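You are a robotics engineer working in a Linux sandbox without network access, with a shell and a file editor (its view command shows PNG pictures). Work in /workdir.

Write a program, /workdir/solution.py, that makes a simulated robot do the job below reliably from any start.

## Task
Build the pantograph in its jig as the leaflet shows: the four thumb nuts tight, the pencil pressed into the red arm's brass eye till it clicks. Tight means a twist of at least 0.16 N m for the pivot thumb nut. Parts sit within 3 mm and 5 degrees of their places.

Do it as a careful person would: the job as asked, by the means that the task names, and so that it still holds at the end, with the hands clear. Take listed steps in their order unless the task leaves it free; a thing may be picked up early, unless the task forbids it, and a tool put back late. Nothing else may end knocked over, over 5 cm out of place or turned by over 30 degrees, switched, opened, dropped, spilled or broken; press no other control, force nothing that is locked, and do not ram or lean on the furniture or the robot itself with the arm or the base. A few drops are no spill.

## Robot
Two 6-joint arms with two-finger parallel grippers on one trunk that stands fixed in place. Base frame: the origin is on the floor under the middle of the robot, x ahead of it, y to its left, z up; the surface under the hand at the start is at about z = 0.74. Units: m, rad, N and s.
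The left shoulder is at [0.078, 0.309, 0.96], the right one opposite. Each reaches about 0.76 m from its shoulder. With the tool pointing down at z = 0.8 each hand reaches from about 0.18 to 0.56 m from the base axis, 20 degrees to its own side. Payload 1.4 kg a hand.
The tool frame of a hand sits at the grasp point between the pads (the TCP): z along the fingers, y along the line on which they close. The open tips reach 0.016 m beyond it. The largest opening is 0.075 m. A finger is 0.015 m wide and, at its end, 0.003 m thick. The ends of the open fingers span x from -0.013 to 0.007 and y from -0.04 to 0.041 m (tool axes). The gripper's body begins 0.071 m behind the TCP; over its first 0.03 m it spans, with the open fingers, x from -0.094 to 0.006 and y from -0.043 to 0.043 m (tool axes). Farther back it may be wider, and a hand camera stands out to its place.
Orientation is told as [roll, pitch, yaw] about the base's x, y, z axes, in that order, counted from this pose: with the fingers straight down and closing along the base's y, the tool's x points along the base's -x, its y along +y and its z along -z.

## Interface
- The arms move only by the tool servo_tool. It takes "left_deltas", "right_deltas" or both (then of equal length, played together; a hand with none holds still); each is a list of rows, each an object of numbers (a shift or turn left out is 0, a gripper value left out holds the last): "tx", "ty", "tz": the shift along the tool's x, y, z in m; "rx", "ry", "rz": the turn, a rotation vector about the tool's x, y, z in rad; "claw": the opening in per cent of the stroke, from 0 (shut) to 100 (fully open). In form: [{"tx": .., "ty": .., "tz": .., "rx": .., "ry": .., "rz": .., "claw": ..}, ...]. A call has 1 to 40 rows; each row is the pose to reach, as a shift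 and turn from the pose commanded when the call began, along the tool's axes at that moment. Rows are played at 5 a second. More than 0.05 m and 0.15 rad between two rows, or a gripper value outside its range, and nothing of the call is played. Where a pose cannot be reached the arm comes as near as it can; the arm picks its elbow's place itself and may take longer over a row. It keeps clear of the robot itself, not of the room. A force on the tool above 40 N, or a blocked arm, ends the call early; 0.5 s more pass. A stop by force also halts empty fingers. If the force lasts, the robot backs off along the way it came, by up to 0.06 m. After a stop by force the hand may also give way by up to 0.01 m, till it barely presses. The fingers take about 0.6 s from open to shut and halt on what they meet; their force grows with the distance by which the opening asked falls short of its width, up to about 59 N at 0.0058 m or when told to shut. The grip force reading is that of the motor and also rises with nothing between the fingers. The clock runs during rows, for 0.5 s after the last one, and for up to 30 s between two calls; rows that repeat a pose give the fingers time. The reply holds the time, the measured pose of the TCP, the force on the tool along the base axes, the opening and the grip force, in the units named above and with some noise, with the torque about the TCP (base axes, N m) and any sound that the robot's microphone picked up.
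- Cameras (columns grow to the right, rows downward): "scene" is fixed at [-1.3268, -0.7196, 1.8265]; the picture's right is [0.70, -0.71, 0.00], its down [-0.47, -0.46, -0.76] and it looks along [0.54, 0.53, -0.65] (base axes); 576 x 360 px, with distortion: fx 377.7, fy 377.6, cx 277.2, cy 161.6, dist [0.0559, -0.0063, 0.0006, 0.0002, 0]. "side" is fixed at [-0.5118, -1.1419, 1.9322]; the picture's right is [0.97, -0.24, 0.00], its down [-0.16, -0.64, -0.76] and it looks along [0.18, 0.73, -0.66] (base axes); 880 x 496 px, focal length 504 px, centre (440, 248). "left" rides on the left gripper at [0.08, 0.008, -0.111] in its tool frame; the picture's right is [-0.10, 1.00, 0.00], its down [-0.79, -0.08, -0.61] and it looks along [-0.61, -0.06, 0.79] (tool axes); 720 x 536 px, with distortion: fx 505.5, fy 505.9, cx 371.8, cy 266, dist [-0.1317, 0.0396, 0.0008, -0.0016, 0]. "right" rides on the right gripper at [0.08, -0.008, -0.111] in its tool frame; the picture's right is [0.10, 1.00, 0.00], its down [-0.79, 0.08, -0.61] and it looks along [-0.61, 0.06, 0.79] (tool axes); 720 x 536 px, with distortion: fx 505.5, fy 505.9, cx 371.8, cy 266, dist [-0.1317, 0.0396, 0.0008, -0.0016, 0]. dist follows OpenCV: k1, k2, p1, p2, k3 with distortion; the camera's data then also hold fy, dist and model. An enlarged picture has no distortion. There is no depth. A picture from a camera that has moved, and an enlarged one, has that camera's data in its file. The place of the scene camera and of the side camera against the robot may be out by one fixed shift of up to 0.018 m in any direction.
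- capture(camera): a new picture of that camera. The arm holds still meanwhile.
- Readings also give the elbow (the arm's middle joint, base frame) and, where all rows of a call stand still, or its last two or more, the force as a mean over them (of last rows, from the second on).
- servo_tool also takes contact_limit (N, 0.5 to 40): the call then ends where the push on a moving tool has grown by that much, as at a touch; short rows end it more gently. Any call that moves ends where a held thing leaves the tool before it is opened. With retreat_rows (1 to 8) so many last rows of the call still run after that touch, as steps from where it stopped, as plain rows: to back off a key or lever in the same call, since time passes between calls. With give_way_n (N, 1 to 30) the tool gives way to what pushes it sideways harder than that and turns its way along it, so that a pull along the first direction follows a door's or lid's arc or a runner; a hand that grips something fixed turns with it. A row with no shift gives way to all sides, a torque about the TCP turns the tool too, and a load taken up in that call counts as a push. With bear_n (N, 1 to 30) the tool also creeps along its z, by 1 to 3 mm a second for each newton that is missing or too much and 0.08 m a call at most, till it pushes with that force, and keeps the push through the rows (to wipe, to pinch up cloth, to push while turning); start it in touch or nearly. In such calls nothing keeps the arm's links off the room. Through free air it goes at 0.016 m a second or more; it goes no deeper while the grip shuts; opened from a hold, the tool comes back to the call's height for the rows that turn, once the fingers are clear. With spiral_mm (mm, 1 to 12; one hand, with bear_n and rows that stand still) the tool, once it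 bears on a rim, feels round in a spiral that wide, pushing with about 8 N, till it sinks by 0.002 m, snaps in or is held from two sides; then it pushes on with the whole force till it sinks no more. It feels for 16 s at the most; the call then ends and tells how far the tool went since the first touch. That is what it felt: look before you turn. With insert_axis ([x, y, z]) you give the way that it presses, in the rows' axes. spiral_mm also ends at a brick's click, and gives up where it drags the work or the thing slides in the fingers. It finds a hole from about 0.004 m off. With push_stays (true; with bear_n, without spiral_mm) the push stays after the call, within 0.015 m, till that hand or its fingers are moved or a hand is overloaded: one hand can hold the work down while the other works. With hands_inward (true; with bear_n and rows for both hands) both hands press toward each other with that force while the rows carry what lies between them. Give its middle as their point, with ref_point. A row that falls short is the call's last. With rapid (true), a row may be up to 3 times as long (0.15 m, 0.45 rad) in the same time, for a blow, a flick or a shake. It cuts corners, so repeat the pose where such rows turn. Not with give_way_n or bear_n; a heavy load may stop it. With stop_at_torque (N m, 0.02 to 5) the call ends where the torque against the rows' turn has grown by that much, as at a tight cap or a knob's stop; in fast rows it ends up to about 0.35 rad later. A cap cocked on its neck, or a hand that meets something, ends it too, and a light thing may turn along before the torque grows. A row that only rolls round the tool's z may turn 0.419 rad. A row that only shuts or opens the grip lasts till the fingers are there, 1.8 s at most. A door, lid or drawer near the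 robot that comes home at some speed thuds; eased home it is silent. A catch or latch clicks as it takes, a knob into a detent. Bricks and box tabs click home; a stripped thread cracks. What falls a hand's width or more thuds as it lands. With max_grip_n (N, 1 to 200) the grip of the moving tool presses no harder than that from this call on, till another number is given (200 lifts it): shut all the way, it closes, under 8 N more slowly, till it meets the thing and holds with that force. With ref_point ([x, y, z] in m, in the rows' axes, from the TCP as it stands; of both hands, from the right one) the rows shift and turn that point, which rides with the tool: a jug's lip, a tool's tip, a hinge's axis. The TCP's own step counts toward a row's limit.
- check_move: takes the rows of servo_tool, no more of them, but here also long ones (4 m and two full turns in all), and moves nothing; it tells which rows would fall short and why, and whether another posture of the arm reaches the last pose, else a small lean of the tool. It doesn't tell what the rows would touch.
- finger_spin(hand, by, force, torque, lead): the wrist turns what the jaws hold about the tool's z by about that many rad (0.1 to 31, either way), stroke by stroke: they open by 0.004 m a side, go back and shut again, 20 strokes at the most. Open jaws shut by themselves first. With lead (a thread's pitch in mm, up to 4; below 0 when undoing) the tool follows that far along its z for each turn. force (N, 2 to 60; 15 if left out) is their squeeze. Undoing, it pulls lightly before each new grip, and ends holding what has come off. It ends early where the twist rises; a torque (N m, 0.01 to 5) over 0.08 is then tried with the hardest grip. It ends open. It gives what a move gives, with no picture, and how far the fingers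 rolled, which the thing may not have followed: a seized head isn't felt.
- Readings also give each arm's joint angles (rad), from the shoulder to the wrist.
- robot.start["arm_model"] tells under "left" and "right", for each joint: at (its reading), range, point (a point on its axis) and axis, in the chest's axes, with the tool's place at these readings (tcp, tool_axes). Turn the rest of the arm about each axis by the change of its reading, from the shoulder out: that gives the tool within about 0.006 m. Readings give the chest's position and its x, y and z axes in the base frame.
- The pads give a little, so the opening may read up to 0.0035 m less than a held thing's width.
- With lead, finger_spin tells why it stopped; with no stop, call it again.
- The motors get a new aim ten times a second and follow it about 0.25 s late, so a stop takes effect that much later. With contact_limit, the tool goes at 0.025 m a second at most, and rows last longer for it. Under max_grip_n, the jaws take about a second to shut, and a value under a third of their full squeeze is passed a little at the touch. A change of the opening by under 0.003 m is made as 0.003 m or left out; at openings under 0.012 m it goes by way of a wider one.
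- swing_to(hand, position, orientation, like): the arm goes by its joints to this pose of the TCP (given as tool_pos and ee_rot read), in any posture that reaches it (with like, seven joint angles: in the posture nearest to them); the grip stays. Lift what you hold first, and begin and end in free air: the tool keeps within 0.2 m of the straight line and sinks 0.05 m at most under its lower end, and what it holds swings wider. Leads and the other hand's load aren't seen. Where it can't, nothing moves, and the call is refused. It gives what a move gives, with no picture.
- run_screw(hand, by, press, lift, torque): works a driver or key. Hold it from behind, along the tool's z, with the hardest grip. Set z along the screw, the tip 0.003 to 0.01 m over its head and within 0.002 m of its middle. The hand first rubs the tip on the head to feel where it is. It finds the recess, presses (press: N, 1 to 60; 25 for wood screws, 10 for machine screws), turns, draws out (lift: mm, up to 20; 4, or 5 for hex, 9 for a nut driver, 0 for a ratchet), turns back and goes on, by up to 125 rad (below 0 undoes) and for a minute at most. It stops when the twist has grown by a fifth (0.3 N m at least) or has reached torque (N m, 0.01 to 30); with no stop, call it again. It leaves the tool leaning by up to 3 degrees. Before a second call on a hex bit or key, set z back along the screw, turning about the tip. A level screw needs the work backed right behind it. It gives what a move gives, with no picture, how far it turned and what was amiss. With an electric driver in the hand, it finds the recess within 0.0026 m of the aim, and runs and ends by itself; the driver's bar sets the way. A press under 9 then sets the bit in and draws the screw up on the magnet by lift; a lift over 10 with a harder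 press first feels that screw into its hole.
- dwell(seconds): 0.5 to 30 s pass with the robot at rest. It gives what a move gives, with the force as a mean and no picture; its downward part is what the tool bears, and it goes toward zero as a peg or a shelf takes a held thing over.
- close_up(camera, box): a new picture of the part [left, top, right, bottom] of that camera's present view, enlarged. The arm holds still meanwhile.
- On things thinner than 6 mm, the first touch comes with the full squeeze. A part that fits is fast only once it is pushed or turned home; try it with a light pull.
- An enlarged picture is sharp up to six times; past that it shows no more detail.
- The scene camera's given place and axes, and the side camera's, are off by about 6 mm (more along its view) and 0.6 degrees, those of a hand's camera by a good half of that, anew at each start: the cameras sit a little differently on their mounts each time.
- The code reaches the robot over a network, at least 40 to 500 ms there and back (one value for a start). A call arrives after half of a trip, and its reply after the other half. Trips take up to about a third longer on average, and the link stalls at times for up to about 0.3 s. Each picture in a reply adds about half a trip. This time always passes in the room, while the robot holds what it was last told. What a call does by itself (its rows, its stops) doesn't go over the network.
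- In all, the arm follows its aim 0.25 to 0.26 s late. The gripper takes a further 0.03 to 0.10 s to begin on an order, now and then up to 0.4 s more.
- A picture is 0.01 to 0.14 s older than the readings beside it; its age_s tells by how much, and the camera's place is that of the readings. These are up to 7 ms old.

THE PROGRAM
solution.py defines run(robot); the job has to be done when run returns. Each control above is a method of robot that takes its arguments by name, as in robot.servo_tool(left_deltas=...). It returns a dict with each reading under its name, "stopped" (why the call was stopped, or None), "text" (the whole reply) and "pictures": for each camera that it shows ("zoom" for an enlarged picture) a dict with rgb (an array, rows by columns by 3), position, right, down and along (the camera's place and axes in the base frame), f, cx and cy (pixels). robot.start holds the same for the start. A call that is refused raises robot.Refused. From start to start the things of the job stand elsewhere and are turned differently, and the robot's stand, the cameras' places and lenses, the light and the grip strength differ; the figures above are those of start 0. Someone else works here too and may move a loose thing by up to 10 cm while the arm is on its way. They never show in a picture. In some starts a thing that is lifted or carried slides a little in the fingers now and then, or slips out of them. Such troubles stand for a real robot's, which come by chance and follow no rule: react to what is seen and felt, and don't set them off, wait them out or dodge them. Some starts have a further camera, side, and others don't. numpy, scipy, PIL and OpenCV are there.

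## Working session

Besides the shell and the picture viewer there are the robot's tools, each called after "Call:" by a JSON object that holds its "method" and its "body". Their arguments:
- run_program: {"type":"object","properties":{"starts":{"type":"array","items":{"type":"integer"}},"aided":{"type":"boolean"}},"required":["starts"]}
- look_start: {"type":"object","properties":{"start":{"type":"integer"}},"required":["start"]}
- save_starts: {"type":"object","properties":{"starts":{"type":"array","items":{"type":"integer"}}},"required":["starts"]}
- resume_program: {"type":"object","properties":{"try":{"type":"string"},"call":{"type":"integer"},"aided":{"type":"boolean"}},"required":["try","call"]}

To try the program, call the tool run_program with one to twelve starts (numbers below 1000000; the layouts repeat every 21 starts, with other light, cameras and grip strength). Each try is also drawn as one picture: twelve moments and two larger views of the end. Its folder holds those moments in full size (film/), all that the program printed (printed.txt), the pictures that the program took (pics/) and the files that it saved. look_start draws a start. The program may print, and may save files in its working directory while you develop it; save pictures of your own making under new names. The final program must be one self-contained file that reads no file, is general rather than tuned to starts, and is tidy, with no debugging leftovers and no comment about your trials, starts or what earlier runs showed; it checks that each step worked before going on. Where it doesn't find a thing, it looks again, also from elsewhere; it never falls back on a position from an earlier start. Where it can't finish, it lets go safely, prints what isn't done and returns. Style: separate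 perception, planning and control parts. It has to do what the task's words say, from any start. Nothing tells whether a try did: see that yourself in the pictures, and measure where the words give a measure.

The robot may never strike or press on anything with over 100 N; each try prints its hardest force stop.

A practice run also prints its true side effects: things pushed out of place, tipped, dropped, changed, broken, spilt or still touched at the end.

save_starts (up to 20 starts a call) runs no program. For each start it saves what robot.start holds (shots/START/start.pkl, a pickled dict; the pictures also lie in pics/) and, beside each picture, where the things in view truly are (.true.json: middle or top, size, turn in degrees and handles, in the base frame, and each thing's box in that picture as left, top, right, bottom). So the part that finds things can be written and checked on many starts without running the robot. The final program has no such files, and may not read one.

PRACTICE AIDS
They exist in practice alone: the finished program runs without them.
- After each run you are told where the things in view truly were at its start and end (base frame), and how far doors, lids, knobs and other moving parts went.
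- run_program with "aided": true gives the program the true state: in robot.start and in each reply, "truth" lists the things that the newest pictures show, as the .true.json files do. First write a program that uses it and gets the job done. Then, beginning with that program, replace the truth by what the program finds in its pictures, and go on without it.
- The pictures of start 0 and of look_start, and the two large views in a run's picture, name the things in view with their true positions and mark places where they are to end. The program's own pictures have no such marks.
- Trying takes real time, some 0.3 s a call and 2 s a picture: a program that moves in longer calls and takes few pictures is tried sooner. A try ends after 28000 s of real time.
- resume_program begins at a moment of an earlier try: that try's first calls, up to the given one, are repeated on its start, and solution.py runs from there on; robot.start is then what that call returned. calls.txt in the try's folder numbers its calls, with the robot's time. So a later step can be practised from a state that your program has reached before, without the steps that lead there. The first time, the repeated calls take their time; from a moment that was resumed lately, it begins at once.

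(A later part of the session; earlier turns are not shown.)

Call:
{"method": "run_program", "body": {"starts": [2]}}

```text
start 2: the program ran to its end; ended at 7 s after 10 calls; force stops 0; side effects: none; picture: runs/004_start2/film.png
truly, at the start (base frame, m): pivot post middle [0.759, -0.074, 0.767], turned -139.0 degrees; tracer post middle [0.423, -0.196, 0.749], turned 96.0 degrees; pivot post middle [0.65, -0.066, 0.767], turned -115.0 degrees; pivot post middle [0.592, -0.122, 0.767], turned 155.0 degrees; anchor block middle [0.4, -0.285, 0.763], turned -13.0 degrees; anchor arm middle [0.466, 0.417, 0.759], turned 156.0 degrees; link arm middle [0.482, 0.453, 0.759], turned 156.0 degrees; pencil arm middle [0.498, 0.49, 0.759], turned 156.0 degrees; link arm middle [0.514, 0.527, 0.759], turned 156.0 degrees; pivot thumb nut middle [0.335, 0.046, 0.747], turned -175.0 degrees; pivot thumb nut middle [0.676, -0.265, 0.747], turned -5.0 degrees; pivot thumb nut middle [0.351, -0.163, 0.747], turned 162.0 degrees; pivot thumb nut middle [0.341, -0.044, 0.747], turned -148.0 degrees; pantograph pencil middle [0.494, -0.315, 0.783], turned -65.0 degrees; pencil stand middle [0.494, -0.315, 0.762], turned -65.0 degrees; arm rest middle [0.49, 0.472, 0.748], turned -114.0 degrees
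truly, at the end (base frame, m): pivot post middle [0.759, -0.074, 0.767], turned -139.0 degrees; tracer post middle [0.423, -0.196, 0.749], turned 96.0 degrees; pivot post middle [0.65, -0.066, 0.767], turned -115.0 degrees; pivot post middle [0.592, -0.122, 0.767], turned 155.0 degrees; anchor block middle [0.4, -0.285, 0.763], turned -13.0 degrees; anchor arm middle [0.466, 0.417, 0.759], turned 156.0 degrees; link arm middle [0.482, 0.453, 0.759], turned 156.0 degrees; pencil arm middle [0.498, 0.49, 0.759], turned 156.0 degrees; link arm middle [0.514, 0.527, 0.759], turned 156.0 degrees; pivot thumb nut middle [0.335, 0.046, 0.747], turned -175.0 degrees; pivot thumb nut middle [0.676, -0.265, 0.747], turned -5.0 degrees; pivot thumb nut middle [0.351, -0.163, 0.747], turned 162.0 degrees; pivot thumb nut middle [0.341, -0.044, 0.747], turned -148.0 degrees; pantograph pencil middle [0.494, -0.315, 0.783], turned -65.0 degrees; pencil stand middle [0.494, -0.315, 0.762], turned -65.0 degrees; leaflet middle [0.846, 0.223, 0.873], turned -83.0 degrees
 'age_s': 0.083, 'rgb': (540, 720, 3)}
2.46 times; it has an f, cx and cy of its own {'position': array([0.3464, 0.1272, 1.0263]), 'right': array([0.0413, 0.9956, 0.0834]), 'down': array([-0.1608, -0.0757,  0.9841]), 'along': array([ 0.9861, -0.0541,  0.1569]), 'f': 1244.4, 'cx': 732.7, 'cy': 702.7, 'age_s': 0.087, 'rgb': (540, 720, 3)}
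2.47 times; it has an f, cx and cy of its own {'position': array([0.3463, 0.1272, 1.0262]), 'right': array([0.0414, 0.9956, 0.0834]), 'down': array([-0.1607, -0.0757,  0.9841]), 'along': array([ 0.9861, -0.0542,  0.1569]), 'f': 1246.4, 'cx': 46.1, 'cy': 702.9, 'age_s': 0.08, 'rgb': (540, 720, 3)}
2.64 times; it has an f, cx and cy of its own {'position': array([0.3463, 0.1272, 1.0262]), 'right': array([0.0415, 0.9956, 0.0835]), 'down': array([-0.1607, -0.0758,  0.9841]), 'along': array([ 0.9861, -0.0543,  0.1568]), 'f': 1336.4, 'cx': 391.6, 'cy': 449.3, 'age_s': 0.074, 'rgb': (540, 720, 3)}
clock: 6.2
left_tool_pos: [0.4783, 0.1209, 1.0321]
left_ee_rot: [0.01, -1.061, -0.005]
left_contact_force: [3.6, -1.7, 1.4]
left_ft_torque: [-0.07, 0.02, 0.0]
left_opening: 0.075
left_finger_force: 0.0
left_joint angles: [0.55, 0.051, 0.0, 1.885, 0.218, 2.051, 0.288]
left_elbow: [0.0879, 0.283, 1.2241]
right_tool_pos: [0.2808, -0.4341, 0.9659]
right_ee_rot: [-0.009, 0.012, -0.008]
right_contact_force: [0.2, -0.9, 0.8]
right_ft_torque: [0.0, -0.02, 0.01]
right_opening: 0.075
right_finger_force: 0.1
right_joint angles: [-0.463, 0.103, 0.0, 1.775, 1.271, 1.583, -0.456]
right_elbow: [0.1021, -0.321, 1.2229]
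left joints allow a turn about the tool's z of: [2.269, -1.745]
chest position: [-0.0001, 0.0002, 0.9601]
chest axes: [[1.0, 0.0, 0.0], [0.0, 1.0, 0.0], [0.0, 0.0, 1.0]] dict_keys(['stopped', 'text', 'clock', 'left_tool_pos', 'left_ee_rot', 'left_contact_force', 'left_ft_torque', 'left_opening', 'left_finger_force', 'left_joint angles', 'left_elbow', 'right_tool_pos', 'right_ee_rot', 'right_contact_force', 'right_ft_torque', 'right_opening', 'right_finger_force', 'right_joint angles', 'right_elbow', "left joints allow a turn about the tool's z of", 'chest position', 'chest axes', 'pictures']) dict_keys([])
{'stopped': None, 'text': 'left hand would fall short: row 1 (row 1: the arm is stretched; short by 0.186 m and 0.0 rad; no clear posture reaches the last pose from here)', 'left hand would fall short': 'row 1 (row 1: the arm is stretched; short by 0.186 m and 0.0 rad; no clear posture reaches the last pose from here)', 'pictures': {}}
```

```bash
cd /workdir; ls -R runs/004_start2; cat runs/004_start2/calls.txt; head -60 runs/004_start2/printed.txt
```

```text
runs/004_start2:
calls.txt
film
film.png
pics
printed.txt
solution.py

runs/004_start2/film:
00_0s.png
01_0s.png
02_0s.png
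03_6s.png
04_6s.png
05_6s.png
06_6s.png
07_6s.png
08_6s.png
09_7s.png
10_7s.png
11_7s.png

runs/004_start2/pics:
000_left.json
000_left.png
000_right.json
000_right.png
000_scene.json
000_scene.png
000_side.json
000_side.png
002_left.json
002_left.png
004_left.json
004_left.png
005_zoom.json
005_zoom.png
006_zoom.json
006_zoom.png
007_zoom.json
007_zoom.png
008_zoom.json
008_zoom.png
1 1.1 s swing_to
2 1.5 s capture
3 2.9 s swing_to
4 3.2 s capture
5 3.6 s close_up
6 4.1 s close_up
7 4.5 s close_up
8 5.0 s close_up
9 6.2 s servo_tool
10 6.5 s check_move
clock: 1.1
left_tool_pos: [0.4031, 0.1222, 1.0085]
left_ee_rot: [0.016, -0.517, -0.061]
left_contact_force: [-1.6, -0.2, -0.9]
left_ft_torque: [0.01, 0.07, -0.04]
left_opening: 0.075
left_finger_force: 0.0
left_joint angles: [0.536, 0.166, 0.0, 1.562, 0.951, 1.813, 0.422]
left_elbow: [0.1149, 0.267, 1.22]
right_tool_pos: [0.2808, -0.4342, 0.9659]
right_ee_rot: [-0.009, 0.012, -0.008]
right_contact_force: [-0.2, 0.9, -0.1]
right_ft_torque: [0.05, -0.01, 0.01]
right_opening: 0.075
right_finger_force: 0.1
right_joint angles: [-0.463, 0.103, 0.0, 1.775, 1.271, 1.583, -0.456]
right_elbow: [0.1021, -0.321, 1.2229]
chest position: [-0.0001, 0.0002, 0.9601]
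chest axes: [[1.0, 0.0, 0.0], [0.0, 1.0, 0.0], [0.0, 0.0, 1.0]]
taken
clock: 2.9
left_tool_pos: [0.4747, 0.1213, 1.0329]
left_ee_rot: [0.012, -1.017, -0.011]
left_contact_force: [3.6, -1.5, 1.1]
left_ft_torque: [0.02, 0.08, 0.01]
left_opening: 0.075
left_finger_force: 0.0
left_joint angles: [0.545, 0.058, 0.0, 1.841, 0.298, 2.03, 0.304]
left_elbow: [0.09, 0.2819, 1.224]
right_tool_pos: [0.2809, -0.4341, 0.9659]
right_ee_rot: [-0.009, 0.012, -0.008]
right_contact_force: [0.8, -0.3, 0.0]
right_ft_torque: [0.01, -0.02, 0.01]
right_opening: 0.075
right_finger_force: 0.0
right_joint angles: [-0.463, 0.103, 0.0, 1.775, 1.271, 1.583, -0.456]
right_elbow: [0.1021, -0.321, 1.2229]
chest position: [-0.0001, 0.0002, 0.9601]
chest axes: [[1.0, 0.0, 0.0], [0.0, 1.0, 0.0], [0.0, 0.0, 1.0]]
1.29 times; it has an f, cx and cy of its own {'position': array([0.3464, 0.1272, 1.0263]), 'right': array([0.0412, 0.9957, 0.0832]), 'down': array([-0.1608, -0.0756,  0.9841]), 'along': array([ 0.9861, -0.0539,  0.1569]), 'f': 652.7, 'cx': 375.7, 'cy': 397.3, 'age_s': 0.083, 'rgb': (540, 720, 3)}
2.46 times; it has an f, cx and cy of its own {'position': array([0.3464, 0.1272, 1.0263]), 'right': array([0.0413, 0.9956, 0.0834]), 'down': array([-0.1608, -0.0757,  0.9841]), 'along': array([ 0.9861, -0.0541,  0.1569]), 'f': 1244.4, 'cx': 732.7, 'cy': 702.7, 'age_s': 0.087, 'rgb': (540, 720, 3)}
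2.47 times; it has an f, cx and cy of its own {'position': array([0.3463, 0.1272, 1.0262]), 'right': array([0.0414, 0.9956, 0.0834]), 'down': array([-0.1607, -0.0757,  0.9841]), 'along': array([ 0.9861, -0.0542,  0.1569]), 'f': 1246.4, 'cx': 46.1, 'cy': 702.9, 'age_s': 0.08, 'rgb': (540, 720, 3)}
2.64 times; it has an f, cx and cy of its own {'position': array([0.3463, 0.1272, 1.0262]), 'right': array([0.0415, 0.9956, 0.0835]), 'down': array([-0.1607, -0.0758,  0.9841]), 'along': array([ 0.9861, -0.0543,  0.1568]), 'f': 1336.4, 'cx': 391.6, 'cy': 449.3, 'age_s': 0.074, 'rgb': (540, 720, 3)}
clock: 6.2
left_tool_pos: [0.4783, 0.1209, 1.0321]
left_ee_rot: [0.01, -1.061, -0.005]
left_contact_force: [3.6, -1.7, 1.4]
left_ft_torque: [-0.07, 0.02, 0.0]
left_opening: 0.075
left_finger_force: 0.0
left_joint angles: [0.55, 0.051, 0.0, 1.885, 0.218, 2.051, 0.288]
left_elbow: [0.0879, 0.283, 1.2241]
right_tool_pos: [0.2808, -0.4341, 0.9659]
right_ee_rot: [-0.009, 0.012, -0.008]
right_contact_force: [0.2, -0.9, 0.8]
right_ft_torque: [0.0, -0.02, 0.01]
right_opening: 0.075
right_finger_force: 0.1
right_joint angles: [-0.463, 0.103, 0.0, 1.775, 1.271, 1.583, -0.456]
right_elbow: [0.1021, -0.321, 1.2229]
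```

View /workdir/runs/004_start2/film.png

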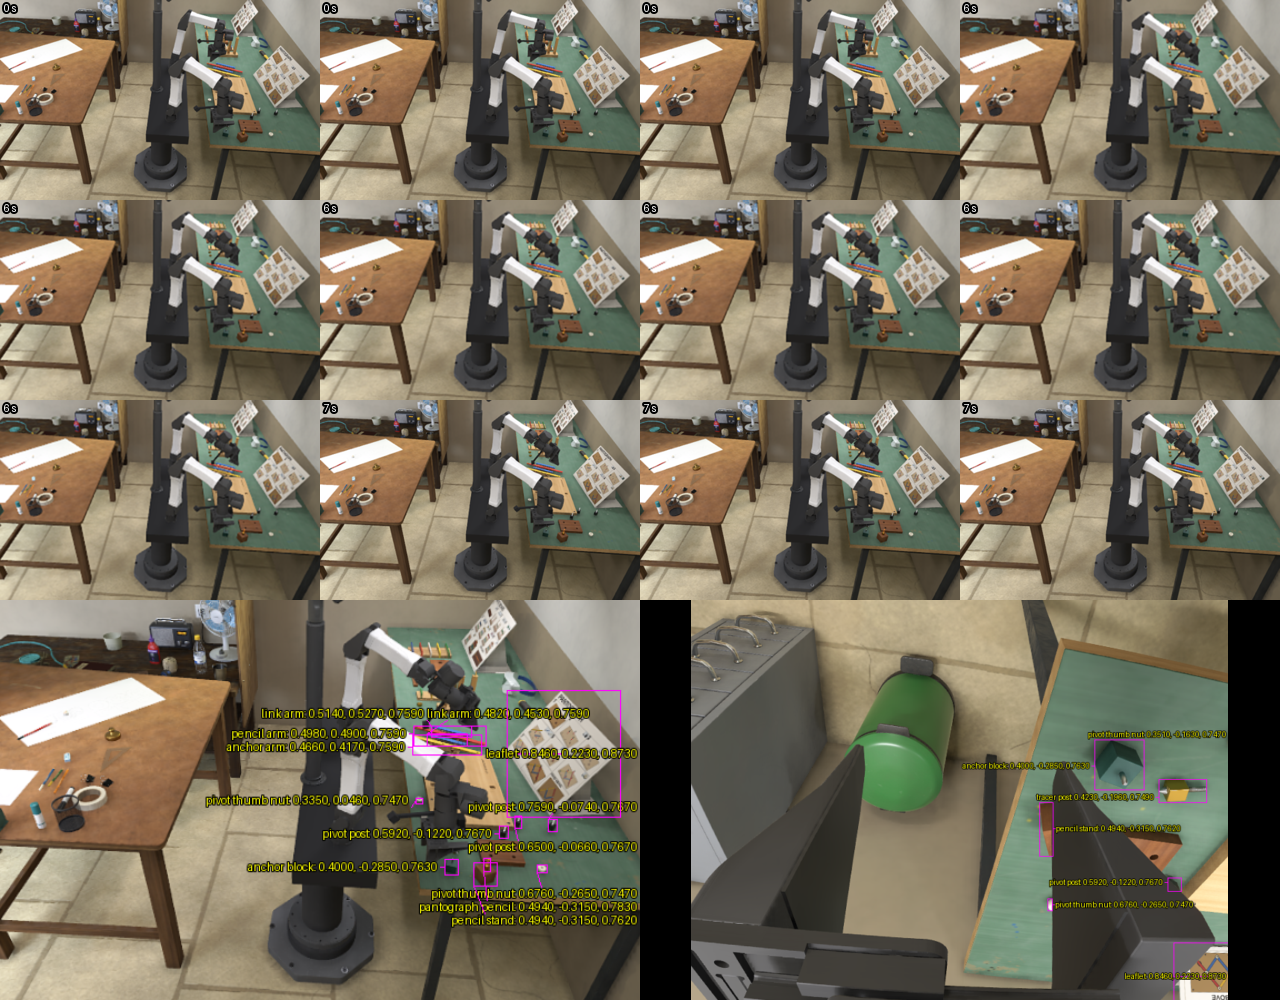

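```bash
cd /workdir; cat > rot.py <<'E'
import sys,cv2,numpy as np
out=sys.argv[1]; n=int(sys.argv[2])
ims=[cv2.imread(f)[::-1,::-1].copy() for f in sys.argv[3:]]
ims=[cv2.resize(i,(720,540)) if i.shape[:2]!=(536,720) else np.pad(i,((0,4),(0,0),(0,0))) for i in ims]
for i,f in zip(ims,sys.argv[3:]): cv2.putText(i,f.split('/')[-1][:-4],(5,20),0,0.6,(255,0,255),2)
while len(ims)%n: ims.append(ims[0]*0)
cv2.imwrite(out,np.vstack([np.hstack(ims[i:i+n]) for i in range(0,len(ims),n)]))
E
p=runs/004_start2/pics; python3 rot.py m1.png 2 $p/002_left.png $p/004_left.png $p/005_zoom.png $p/006_zoom.png $p/007_zoom.png $p/008_zoom.png
```

```text
(no output)
```

View /workdir/m1.png

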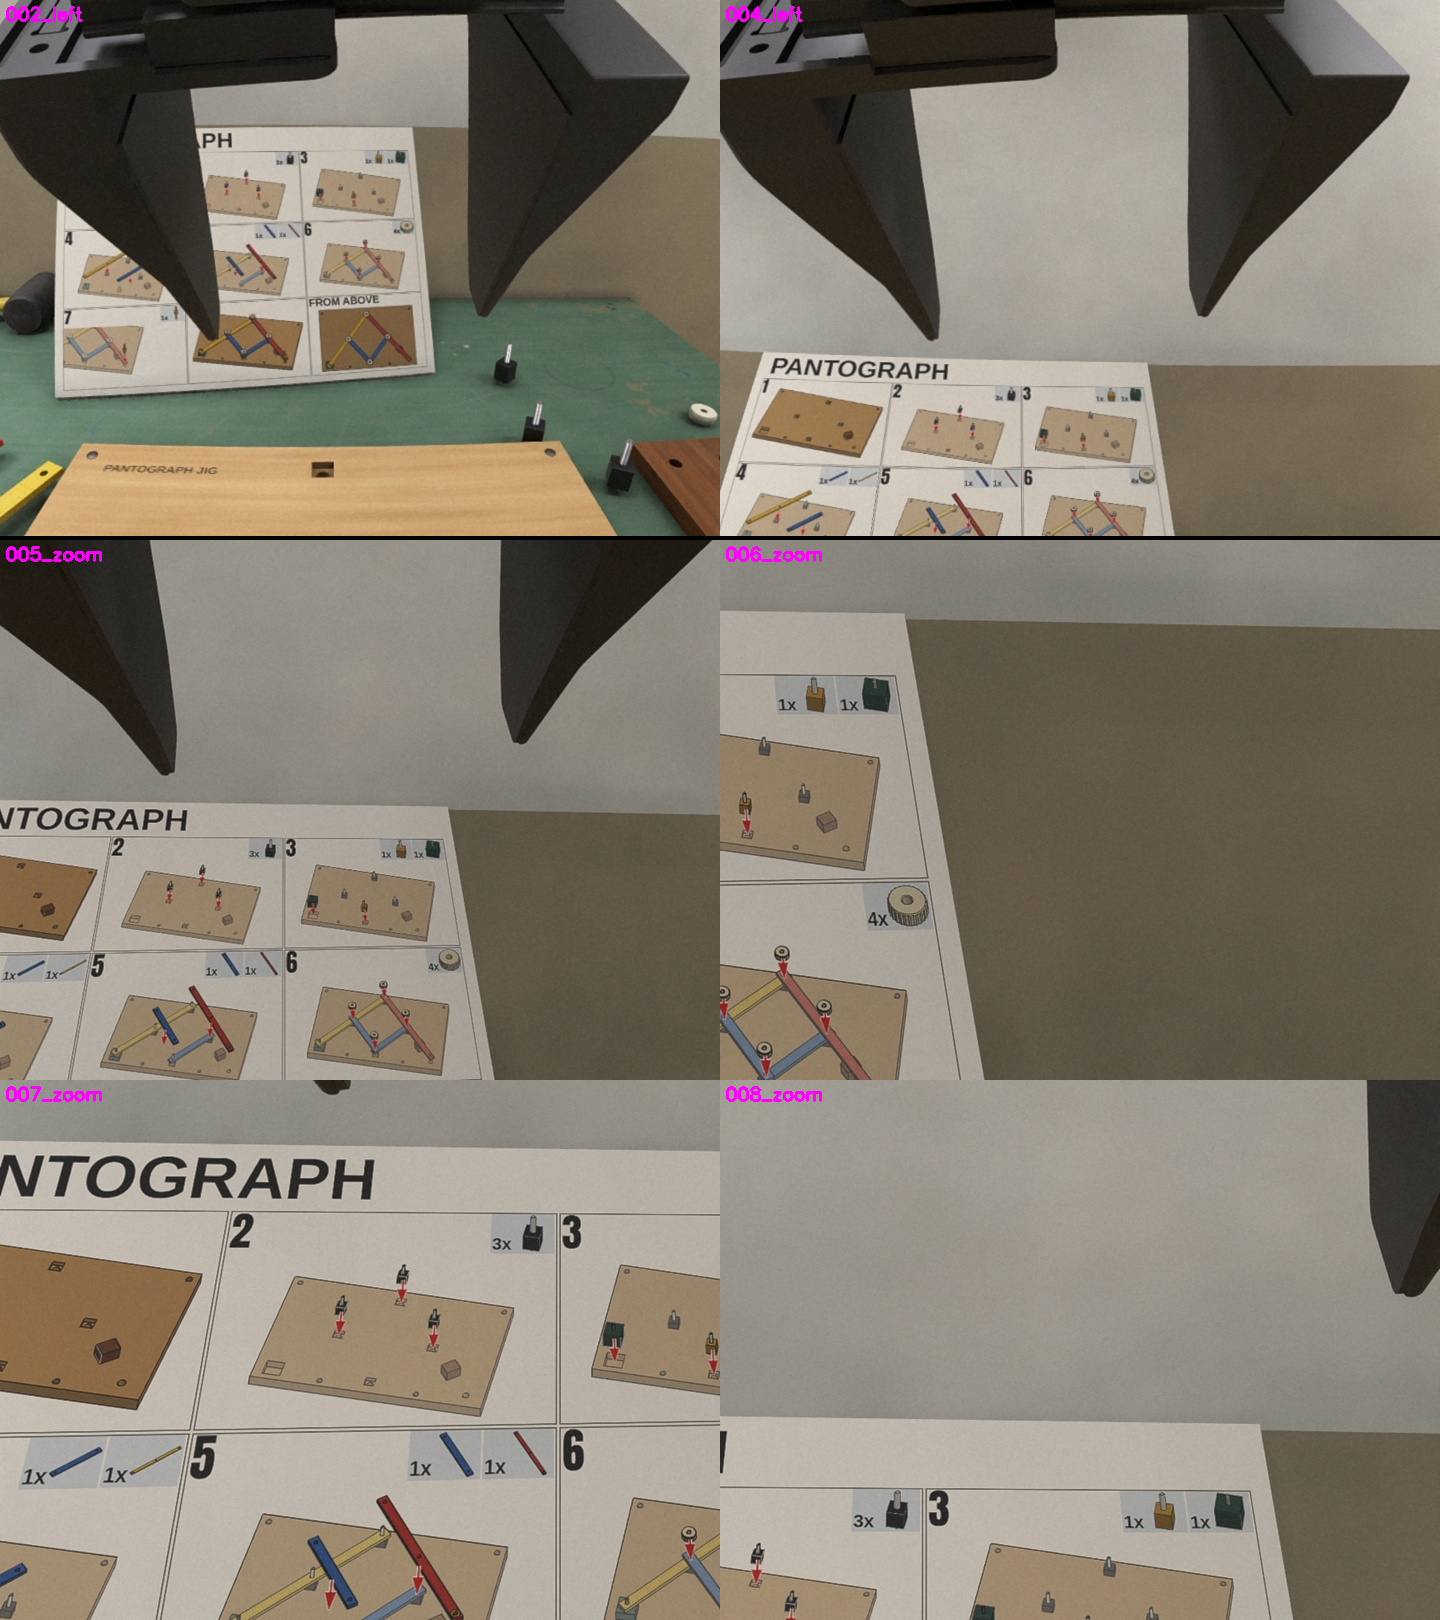

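```bash
cd /workdir; cat > solution.py <<'E'
import numpy as np, cv2, json
def proj(p,X):
    d=np.array(X)-p['position']; z=d@p['along']
    return p['cx']+p['f']*(d@p['right'])/z, p['cy']+p['f']*(d@p['down'])/z
def zoom(robot,cam,p,X,w):
    u,v=proj(p,X)
    box=[max(0,u-w),max(0,v-w*.75),min(720,u+w),min(536,v+w*.75)]
    try:
        return robot.close_up(camera=cam,box=[int(b) for b in box])
    except robot.Refused as e: print(e)
def run(robot):
    print(json.dumps(robot.start['truth']))
    r=robot.swing_to(hand='left',position=[0.48,0.2,1.10],orientation=[0,-0.6,0.05])
    r=robot.capture(camera='left')
    print(json.dumps(r['truth']))
    p=r['pictures']['left']
    c=np.array([0.846,0.223,0.865]); a=np.radians(7); ey=np.array([-np.sin(a),np.cos(a),0]); up=np.array([0.45*np.cos(a),0.45*np.sin(a),0.89])
    zoom(robot,'left',p,c,220)
    for i in (1,0,-1):
        for j in (1,0,-1):
            zoom(robot,'left',p,c+up*i*0.085+ey*j*0.13,70)
    r=robot.swing_to(hand='left',position=[0.45,0.12,1.0],orientation=[0,0.35,0.0])
    r=robot.capture(camera='left')
    print(json.dumps(r['truth']))
    r=robot.swing_to(hand='right',position=[0.42,-0.22,0.92],orientation=[0,0,0.0])
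    r=robot.capture(camera='right')
    p=r['pictures']['right']
    print(json.dumps(r['truth']))
    for X in ([0.423,-0.196,0.749],[0.592,-0.122,0.767],[0.4,-0.285,0.763],[0.351,-0.163,0.747],[0.494,-0.315,0.783]):
        zoom(robot,'right',p,X,70)
E
```

```text
(no output)
```

Call:
{"method": "run_program", "body": {"starts": [2], "aided": true}}

```text
start 2: the program crashed; ended at 7 s after 13 calls; force stops 0; side effects: none; picture: runs/005_start2/film.png
truly, at the start (base frame, m): pivot post middle [0.759, -0.074, 0.767], turned -139.0 degrees; tracer post middle [0.423, -0.196, 0.749], turned 96.0 degrees; pivot post middle [0.65, -0.066, 0.767], turned -115.0 degrees; pivot post middle [0.592, -0.122, 0.767], turned 155.0 degrees; anchor block middle [0.4, -0.285, 0.763], turned -13.0 degrees; anchor arm middle [0.466, 0.417, 0.759], turned 156.0 degrees; link arm middle [0.482, 0.453, 0.759], turned 156.0 degrees; pencil arm middle [0.498, 0.49, 0.759], turned 156.0 degrees; link arm middle [0.514, 0.527, 0.759], turned 156.0 degrees; pivot thumb nut middle [0.335, 0.046, 0.747], turned -175.0 degrees; pivot thumb nut middle [0.676, -0.265, 0.747], turned -5.0 degrees; pivot thumb nut middle [0.351, -0.163, 0.747], turned 162.0 degrees; pivot thumb nut middle [0.341, -0.044, 0.747], turned -148.0 degrees; pantograph pencil middle [0.494, -0.315, 0.783], turned -65.0 degrees; pencil stand middle [0.494, -0.315, 0.762], turned -65.0 degrees; arm rest middle [0.49, 0.472, 0.748], turned -114.0 degrees
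truly, at the end (base frame, m): pivot post middle [0.759, -0.074, 0.767], turned -139.0 degrees; tracer post middle [0.423, -0.196, 0.749], turned 96.0 degrees; pivot post middle [0.65, -0.066, 0.767], turned -115.0 degrees; pivot post middle [0.592, -0.122, 0.767], turned 155.0 degrees; anchor block middle [0.4, -0.285, 0.763], turned -13.0 degrees; anchor arm middle [0.466, 0.417, 0.759], turned 156.0 degrees; link arm middle [0.482, 0.453, 0.759], turned 156.0 degrees; pencil arm middle [0.498, 0.49, 0.759], turned 156.0 degrees; link arm middle [0.514, 0.527, 0.759], turned 156.0 degrees; pivot thumb nut middle [0.335, 0.046, 0.747], turned -175.0 degrees; pivot thumb nut middle [0.676, -0.265, 0.747], turned -5.0 degrees; pivot thumb nut middle [0.351, -0.163, 0.747], turned 162.0 degrees; pivot thumb nut middle [0.341, -0.044, 0.747], turned -148.0 degrees; pantograph pencil middle [0.494, -0.315, 0.783], turned -65.0 degrees; pencil stand middle [0.494, -0.315, 0.762], turned -65.0 degrees; post holder middle [0.565, -0.205, 0.749], turned -90.0 degrees
3]}, {"name": "pivot post", "centre": [0.592, -0.122, 0.767], "size": [0.018, 0.018, 0.054], "yaw": 155.0, "tilt": 0, "foot_top_z": [0.74, 0.793]}, {"name": "anchor block", "centre": [0.4, -0.285, 0.763], "size": [0.032, 0.032, 0.046], "yaw": -13.0, "tilt": 0, "foot_top_z": [0.74, 0.786]}, {"name": "anchor arm", "centre": [0.466, 0.417, 0.759], "size": [0.304, 0.018, 0.006], "yaw": 156.0, "tilt": 0, "foot_top_z": [0.756, 0.762]}, {"name": "link arm", "centre": [0.482, 0.453, 0.759], "size": [0.164, 0.018, 0.006], "yaw": 156.0, "tilt": 0, "foot_top_z": [0.756, 0.762]}, {"name": "pencil arm", "centre": [0.498, 0.49, 0.759], "size": [0.304, 0.018, 0.006], "yaw": 156.0, "tilt": 0, "foot_top_z": [0.756, 0.762]}, {"name":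 "link arm", "centre": [0.514, 0.527, 0.759], "size": [0.164, 0.018, 0.006], "yaw": 156.0, "tilt": 0, "foot_top_z": [0.756, 0.762]}, {"name": "pivot thumb nut", "centre": [0.335, 0.046, 0.747], "size": [0.026, 0.026, 0.014], "yaw": -175.0, "tilt": 0, "foot_top_z": [0.74, 0.754]}, {"name": "pivot thumb nut", "centre": [0.676, -0.265, 0.747], "size": [0.026, 0.026, 0.014], "yaw": -5.0, "tilt": 0, "foot_top_z": [0.74, 0.754]}, {"name": "pivot thumb nut", "centre": [0.351, -0.163, 0.747], "size": [0.026, 0.026, 0.014], "yaw": 162.0, "tilt": 0, "foot_top_z": [0.74, 0.754]}, {"name": "pivot thumb nut", "centre": [0.341, -0.044, 0.747], "size": [0.026, 0.026, 0.014], "yaw": -148.0, "tilt": 0, "foot_top_z": [0.74, 0.754]}, {"name": "pantograph pencil", "centre": [0.494, -0.315, 0.783], "size": [0.016, 0.016, 0.081], "yaw": -65.0, "tilt": 0, "foot_top_z": [0.743, 0.824]}, {"name": "pencil stand", "centre": [0.494, -0.315, 0.762], "size": [0.044, 0.044, 0.044], "yaw": -65.0, "tilt": 0, "foot_top_z": [0.74, 0.784]}, {"name": "post holder", "centre": [0.565, -0.205, 0.749], "size": [0.1, 0.13, 0.018], "yaw": -90.0, "tilt": 0, "foot_top_z": [0.74, 0.758]}]
Traceback (most recent call last):
  File "solution.py", line 22, in run
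    r=robot.swing_to(hand='left',position=[0.45,0.12,1.0],orientation=[0,0.35,0.0])
Refused: it found no way there; nothing moved
```

```bash
cd /workdir; p=runs/005_start2/pics; ls $p; python3 rot.py m1.png 2 $p/003_zoom.png $p/00[56789]_zoom.png;  python3 rot.py m2.png 2 $p/01[012]_zoom.png $p/002_left.png; head -c 6000 runs/005_start2/printed.txt | tail -c 3500
```

```text
000_left.json
000_left.png
000_right.json
000_right.png
000_scene.json
000_scene.png
000_side.json
000_side.png
002_left.json
002_left.png
003_zoom.json
003_zoom.png
004_zoom.json
004_zoom.png
005_zoom.json
005_zoom.png
006_zoom.json
006_zoom.png
007_zoom.json
007_zoom.png
008_zoom.json
008_zoom.png
009_zoom.json
009_zoom.png
010_zoom.json
010_zoom.png
012_zoom.json
012_zoom.png
013_zoom.json
013_zoom.png
pivot thumb nut", "centre": [0.341, -0.044, 0.747], "size": [0.026, 0.026, 0.014], "yaw": -148.0, "tilt": 0, "foot_top_z": [0.74, 0.754]}, {"name": "pantograph pencil", "centre": [0.494, -0.315, 0.783], "size": [0.016, 0.016, 0.081], "yaw": -65.0, "tilt": 0, "foot_top_z": [0.743, 0.824]}, {"name": "pencil stand", "centre": [0.494, -0.315, 0.762], "size": [0.044, 0.044, 0.044], "yaw": -65.0, "tilt": 0, "foot_top_z": [0.74, 0.784]}, {"name": "arm rest", "centre": [0.49, 0.472, 0.748], "size": [0.16, 0.14, 0.016], "yaw": -114.0, "tilt": 0, "foot_top_z": [0.74, 0.756]}]
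[{"name": "pivot post", "centre": [0.759, -0.074, 0.767], "size": [0.018, 0.018, 0.054], "yaw": -139.0, "tilt": 0, "foot_top_z": [0.74, 0.793]}, {"name": "tracer post", "centre": [0.423, -0.196, 0.749], "size": [0.018, 0.018, 0.054], "yaw": 96.0, "tilt": 90, "foot_top_z": [0.74, 0.758]}, {"name": "pivot post", "centre": [0.65, -0.066, 0.767], "size": [0.018, 0.018, 0.054], "yaw": -115.0, "tilt": 0, "foot_top_z": [0.74, 0.793]}, {"name": "pivot post", "centre": [0.592, -0.122, 0.767], "size": [0.018, 0.018, 0.054], "yaw": 155.0, "tilt": 0, "foot_top_z": [0.74, 0.793]}, {"name": "anchor block", "centre": [0.4, -0.285, 0.763], "size": [0.032, 0.032, 0.046], "yaw": -13.0, "tilt": 0, "foot_top_z": [0.74, 0.786]}, {"name": "anchor arm", "centre": [0.466, 0.417, 0.759], "size": [0.304, 0.018, 0.006], "yaw": 156.0, "tilt": 0, "foot_top_z": [0.756, 0.762]}, {"name": "link arm", "centre": [0.482, 0.453, 0.759], "size": [0.164, 0.018, 0.006], "yaw": 156.0, "tilt": 0, "foot_top_z": [0.756, 0.762]}, {"name": "pencil arm", "centre": [0.498, 0.49, 0.759], "size": [0.304, 0.018, 0.006], "yaw": 156.0, "tilt": 0, "foot_top_z": [0.756, 0.762]}, {"name": "link arm", "centre": [0.514, 0.527, 0.759], "size": [0.164, 0.018, 0.006], "yaw": 156.0, "tilt": 0, "foot_top_z": [0.756, 0.762]}, {"name": "pivot thumb nut", "centre": [0.335, 0.046, 0.747], "size": [0.026, 0.026, 0.014], "yaw": -175.0, "tilt": 0, "foot_top_z": [0.74, 0.754]}, {"name": "pivot thumb nut", "centre": [0.676, -0.265, 0.747], "size": [0.026, 0.026, 0.014], "yaw": -5.0, "tilt": 0, "foot_top_z": [0.74, 0.754]}, {"name": "pivot thumb nut", "centre": [0.351, -0.163, 0.747], "size": [0.026, 0.026, 0.014], "yaw": 162.0, "tilt": 0, "foot_top_z": [0.74, 0.754]}, {"name": "pivot thumb nut", "centre": [0.341, -0.044, 0.747], "size": [0.026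, 0.026, 0.014], "yaw": -148.0, "tilt": 0, "foot_top_z": [0.74, 0.754]}, {"name": "pantograph pencil", "centre": [0.494, -0.315, 0.783], "size": [0.016, 0.016, 0.081], "yaw": -65.0, "tilt": 0, "foot_top_z": [0.743, 0.824]}, {"name": "pencil stand", "centre": [0.494, -0.315, 0.762], "size": [0.044, 0.044, 0.044], "yaw": -65.0, "tilt": 0, "foot_top_z": [0.74, 0.784]}, {"name": "post holder", "centre": [0.565, -0.205, 0.749], "size": [0.1, 0.13, 0.018], "yaw": -90.0, "tilt": 0, "foot_top_z": [0.74, 0.758]}]
Traceback (most recent call last):
  File "solution.py", line 22, in run
    r=robot.swing_to(hand='left',position=[0.45,0.12,1.0],orientation=[0,0.35,0.0])
Refused: it found no way there; nothing moved
```

View /workdir/m1.png

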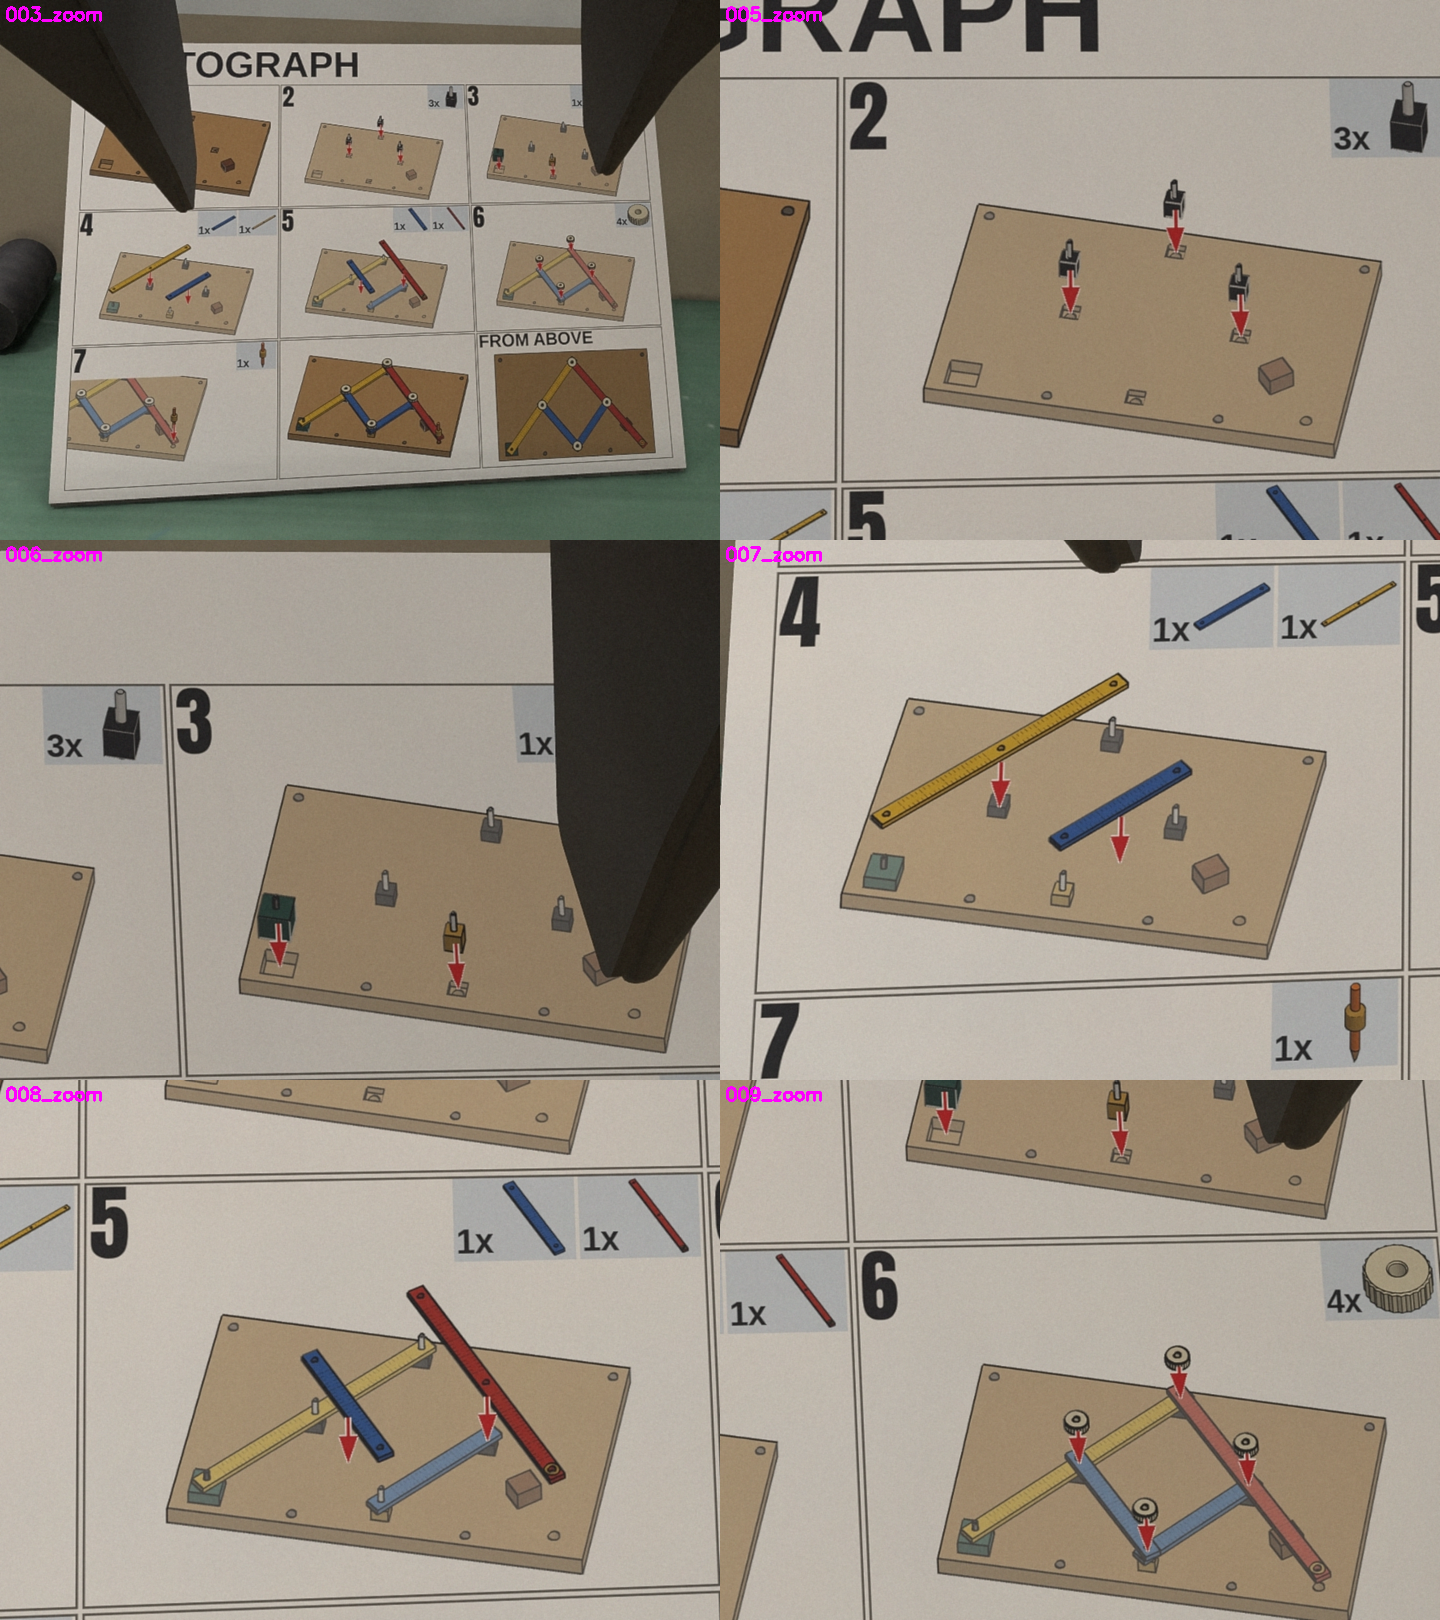

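View /workdir/m2.png

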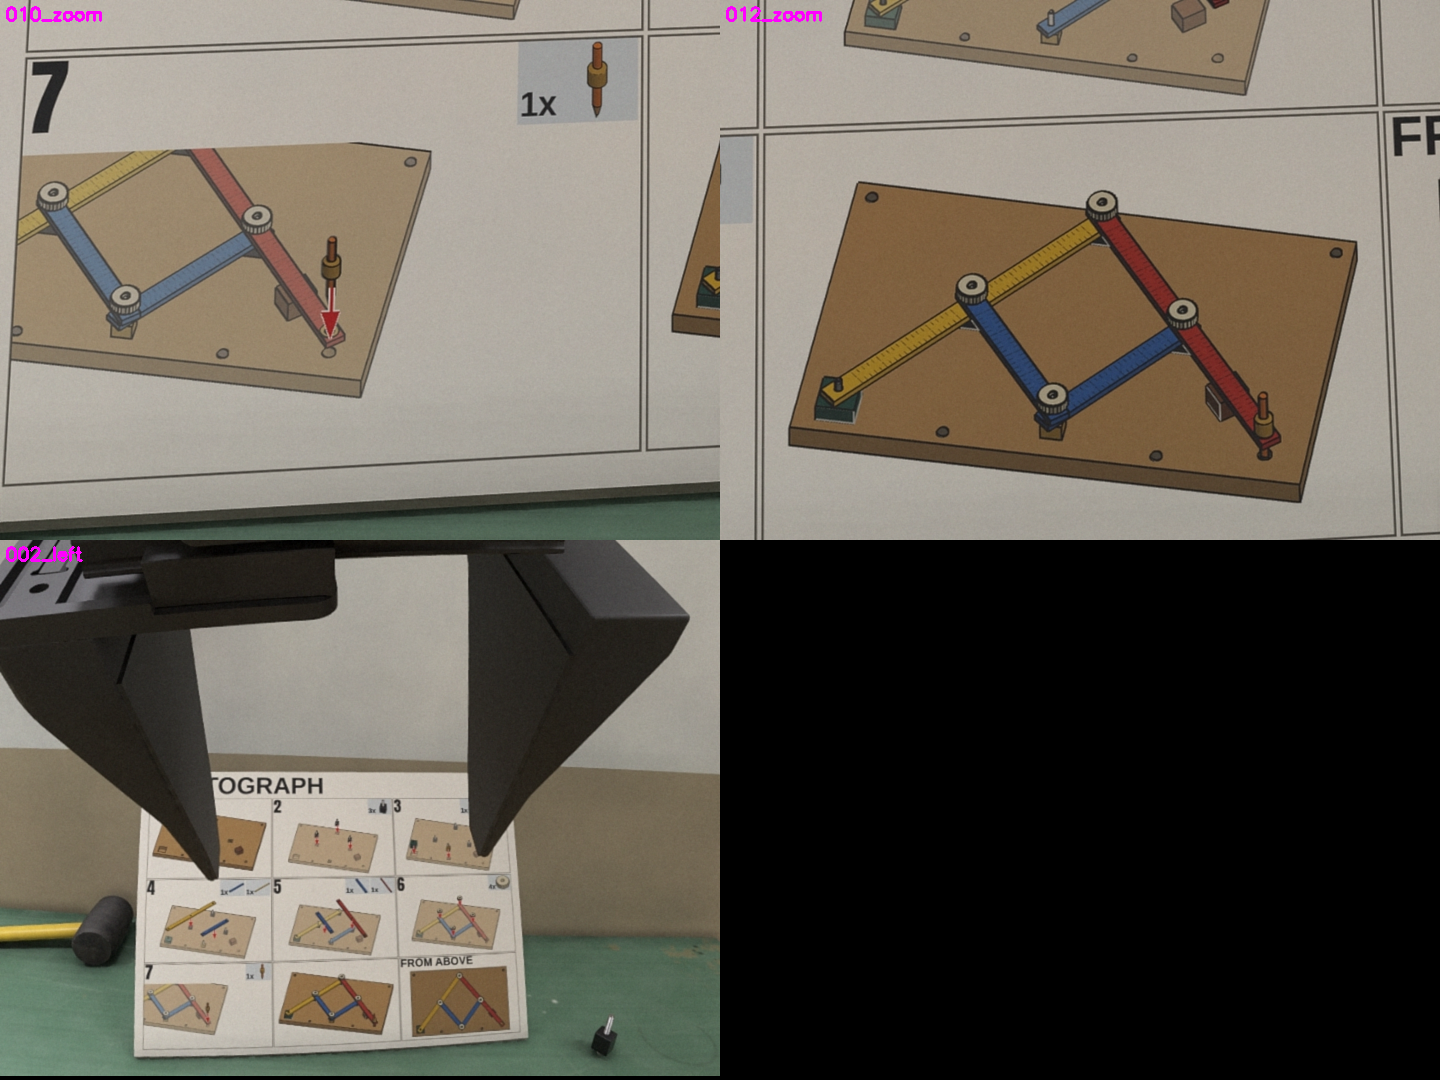

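```bash
mkdir -p /workdir/dev; cd /workdir; cat > dev/base0.py <<'E'
import numpy as np, cv2, json, pickle, os, time
from scipy.spatial.transform import Rotation as Rot
R0=np.diag([-1.,1,-1])
def rpy2R(r): return Rot.from_euler('xyz',r).as_matrix()@R0
def R2rpy(R): return Rot.from_matrix(R@R0).as_euler('xyz')
def rv(R): return Rot.from_matrix(R).as_rotvec()
def ex(v): return Rot.from_rotvec(v).as_matrix()
def tool(yaw,lean=0,roll=0):
    return ex([0,0,yaw])@ex([0,-lean,0])@ex([roll,0,0])@R0
LOG=[]
class Hand:
    def __init__(s,robot,name):
        s.r=robot; s.n=name; s.take(robot.start); s.cp,s.cR=s.p.copy(),s.R.copy()
    def take(s,r):
        s.last=r
        s.p=np.array(r[s.n+'_tool_pos']); s.R=rpy2R(r[s.n+'_ee_rot']); s.q=np.array(r[s.n+'_joint angles'])
        s.f=np.array(r[s.n+'_contact_force']); s.open=r[s.n+'_opening']
    def go(s,p,R,claw=None,step=0.03,astep=0.1,hold=2,**kw):
        p=np.array(p,float)
        d=s.cR.T@(p-s.cp); w=rv(s.cR.T@R)
        n=max(1,int(np.ceil(max(np.linalg.norm(d)/step,np.linalg.norm(w)/astep))))
        rows=[]
        for i in list(range(1,n+1))+[n]*hold:
            t=i/n; row=dict(zip(('tx','ty','tz','rx','ry','rz'),map(float,np.r_[d*t,w*t])))
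            if claw is not None: row['claw']=claw
            rows.append(row)
        r=s.r.servo_tool(**{s.n+'_deltas':rows},**kw)
        s.cp,s.cR=p,R; s.take(r)
        LOG.append(dict(kind='go',hand=s.n,cp=p,cR=R,r={k:v for k,v in r.items() if k!='pictures'}))
        if r['stopped']: print('STOP',r['stopped'])
        return r
    def err(s): return np.round((s.p-s.cp)*1000,1), np.round(np.degrees(rv(s.R@s.cR.T)),2)
    def snap(s,box=None,cam=None):
        cam=cam or s.n
        r=s.r.capture(camera=cam) if box is None else s.r.close_up(camera=cam,box=[int(b) for b in box])
        p=list(r['pictures'].values())[0]
        LOG.append(dict(kind='pic',hand=s.n,cam=cam,box=box,pic=p,r=s.last|{'pictures':None},keys=list(r.keys())))
        return p
def proj(p,X):
    d=np.array(X)-p['position']; z=d@p['along']
    return p['cx']+p['f']*(d@p['right'])/z, p['cy']+p['f']*(d@p['down'])/z
def zoom(h,p,X,w,cam=None):
    u,v=proj(p,X); H,W=p['rgb'].shape[:2]
    u=np.clip(u,w,W-w); v=np.clip(v,w*.75,H-w*.75)
    return h.snap([u-w,v-w*.75,u+w,v+w*.75],cam)
def save(): pickle.dump(LOG,open('log.pkl','wb'))
E
cat dev/base0.py - > solution.py <<'E'
def run(robot):
    print(os.getcwd(), os.path.exists('/workdir/dev/base0.py'))
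    L=Hand(robot,'left'); Rr=Hand(robot,'right')
    for p,yaw,lean in [([0.40,0.15,0.98],0,0),([0.45,0.13,1.0],0,0),([0.44,0.13,0.93],0,0),([0.5,0.2,0.93],-1.2,0),([0.40,0.05,0.92],0.8,0),([0.5,0.05,0.88],0,0.3),([0.38,0.28,0.84],0,0)]:
        L.go(p,tool(yaw,lean)); print(L.err(),L.f); L.snap()
    L.go([0.36,0.40,0.9],tool(0,0)); print(L.err(),L.f); p=L.snap()
    Rr.go([0.36,-0.24,0.92],tool(0,0)); print(Rr.err(),Rr.f); p=Rr.snap()
    for X in ([0.423,-0.196,0.749],[0.592,-0.122,0.767],[0.4,-0.285,0.763],[0.351,-0.163,0.747],[0.494,-0.315,0.783]):
        zoom(Rr,p,X,70)
    # view the right gripper from the side with the left camera
    Rr.go([0.36,-0.12,1.0],tool(0,0)); 
    L.go([0.36,0.3,1.05],tool(0,0))
    L.go([0.39,0.14,1.05],tool(-1.57,0.7),astep=0.12); print(L.err()); L.snap()
    Rr.go([0.36,-0.12,1.0],tool(0,0),claw=0); Rr.snap(); L.snap()
    Rr.go([0.36,-0.12,1.0],tool(1.57,0),claw=30); Rr.snap(); L.snap()
    Rr.go([0.36,-0.12,1.0],tool(1.57,0),claw=100); L.snap()
    save()
E
```

```text
(no output)
```

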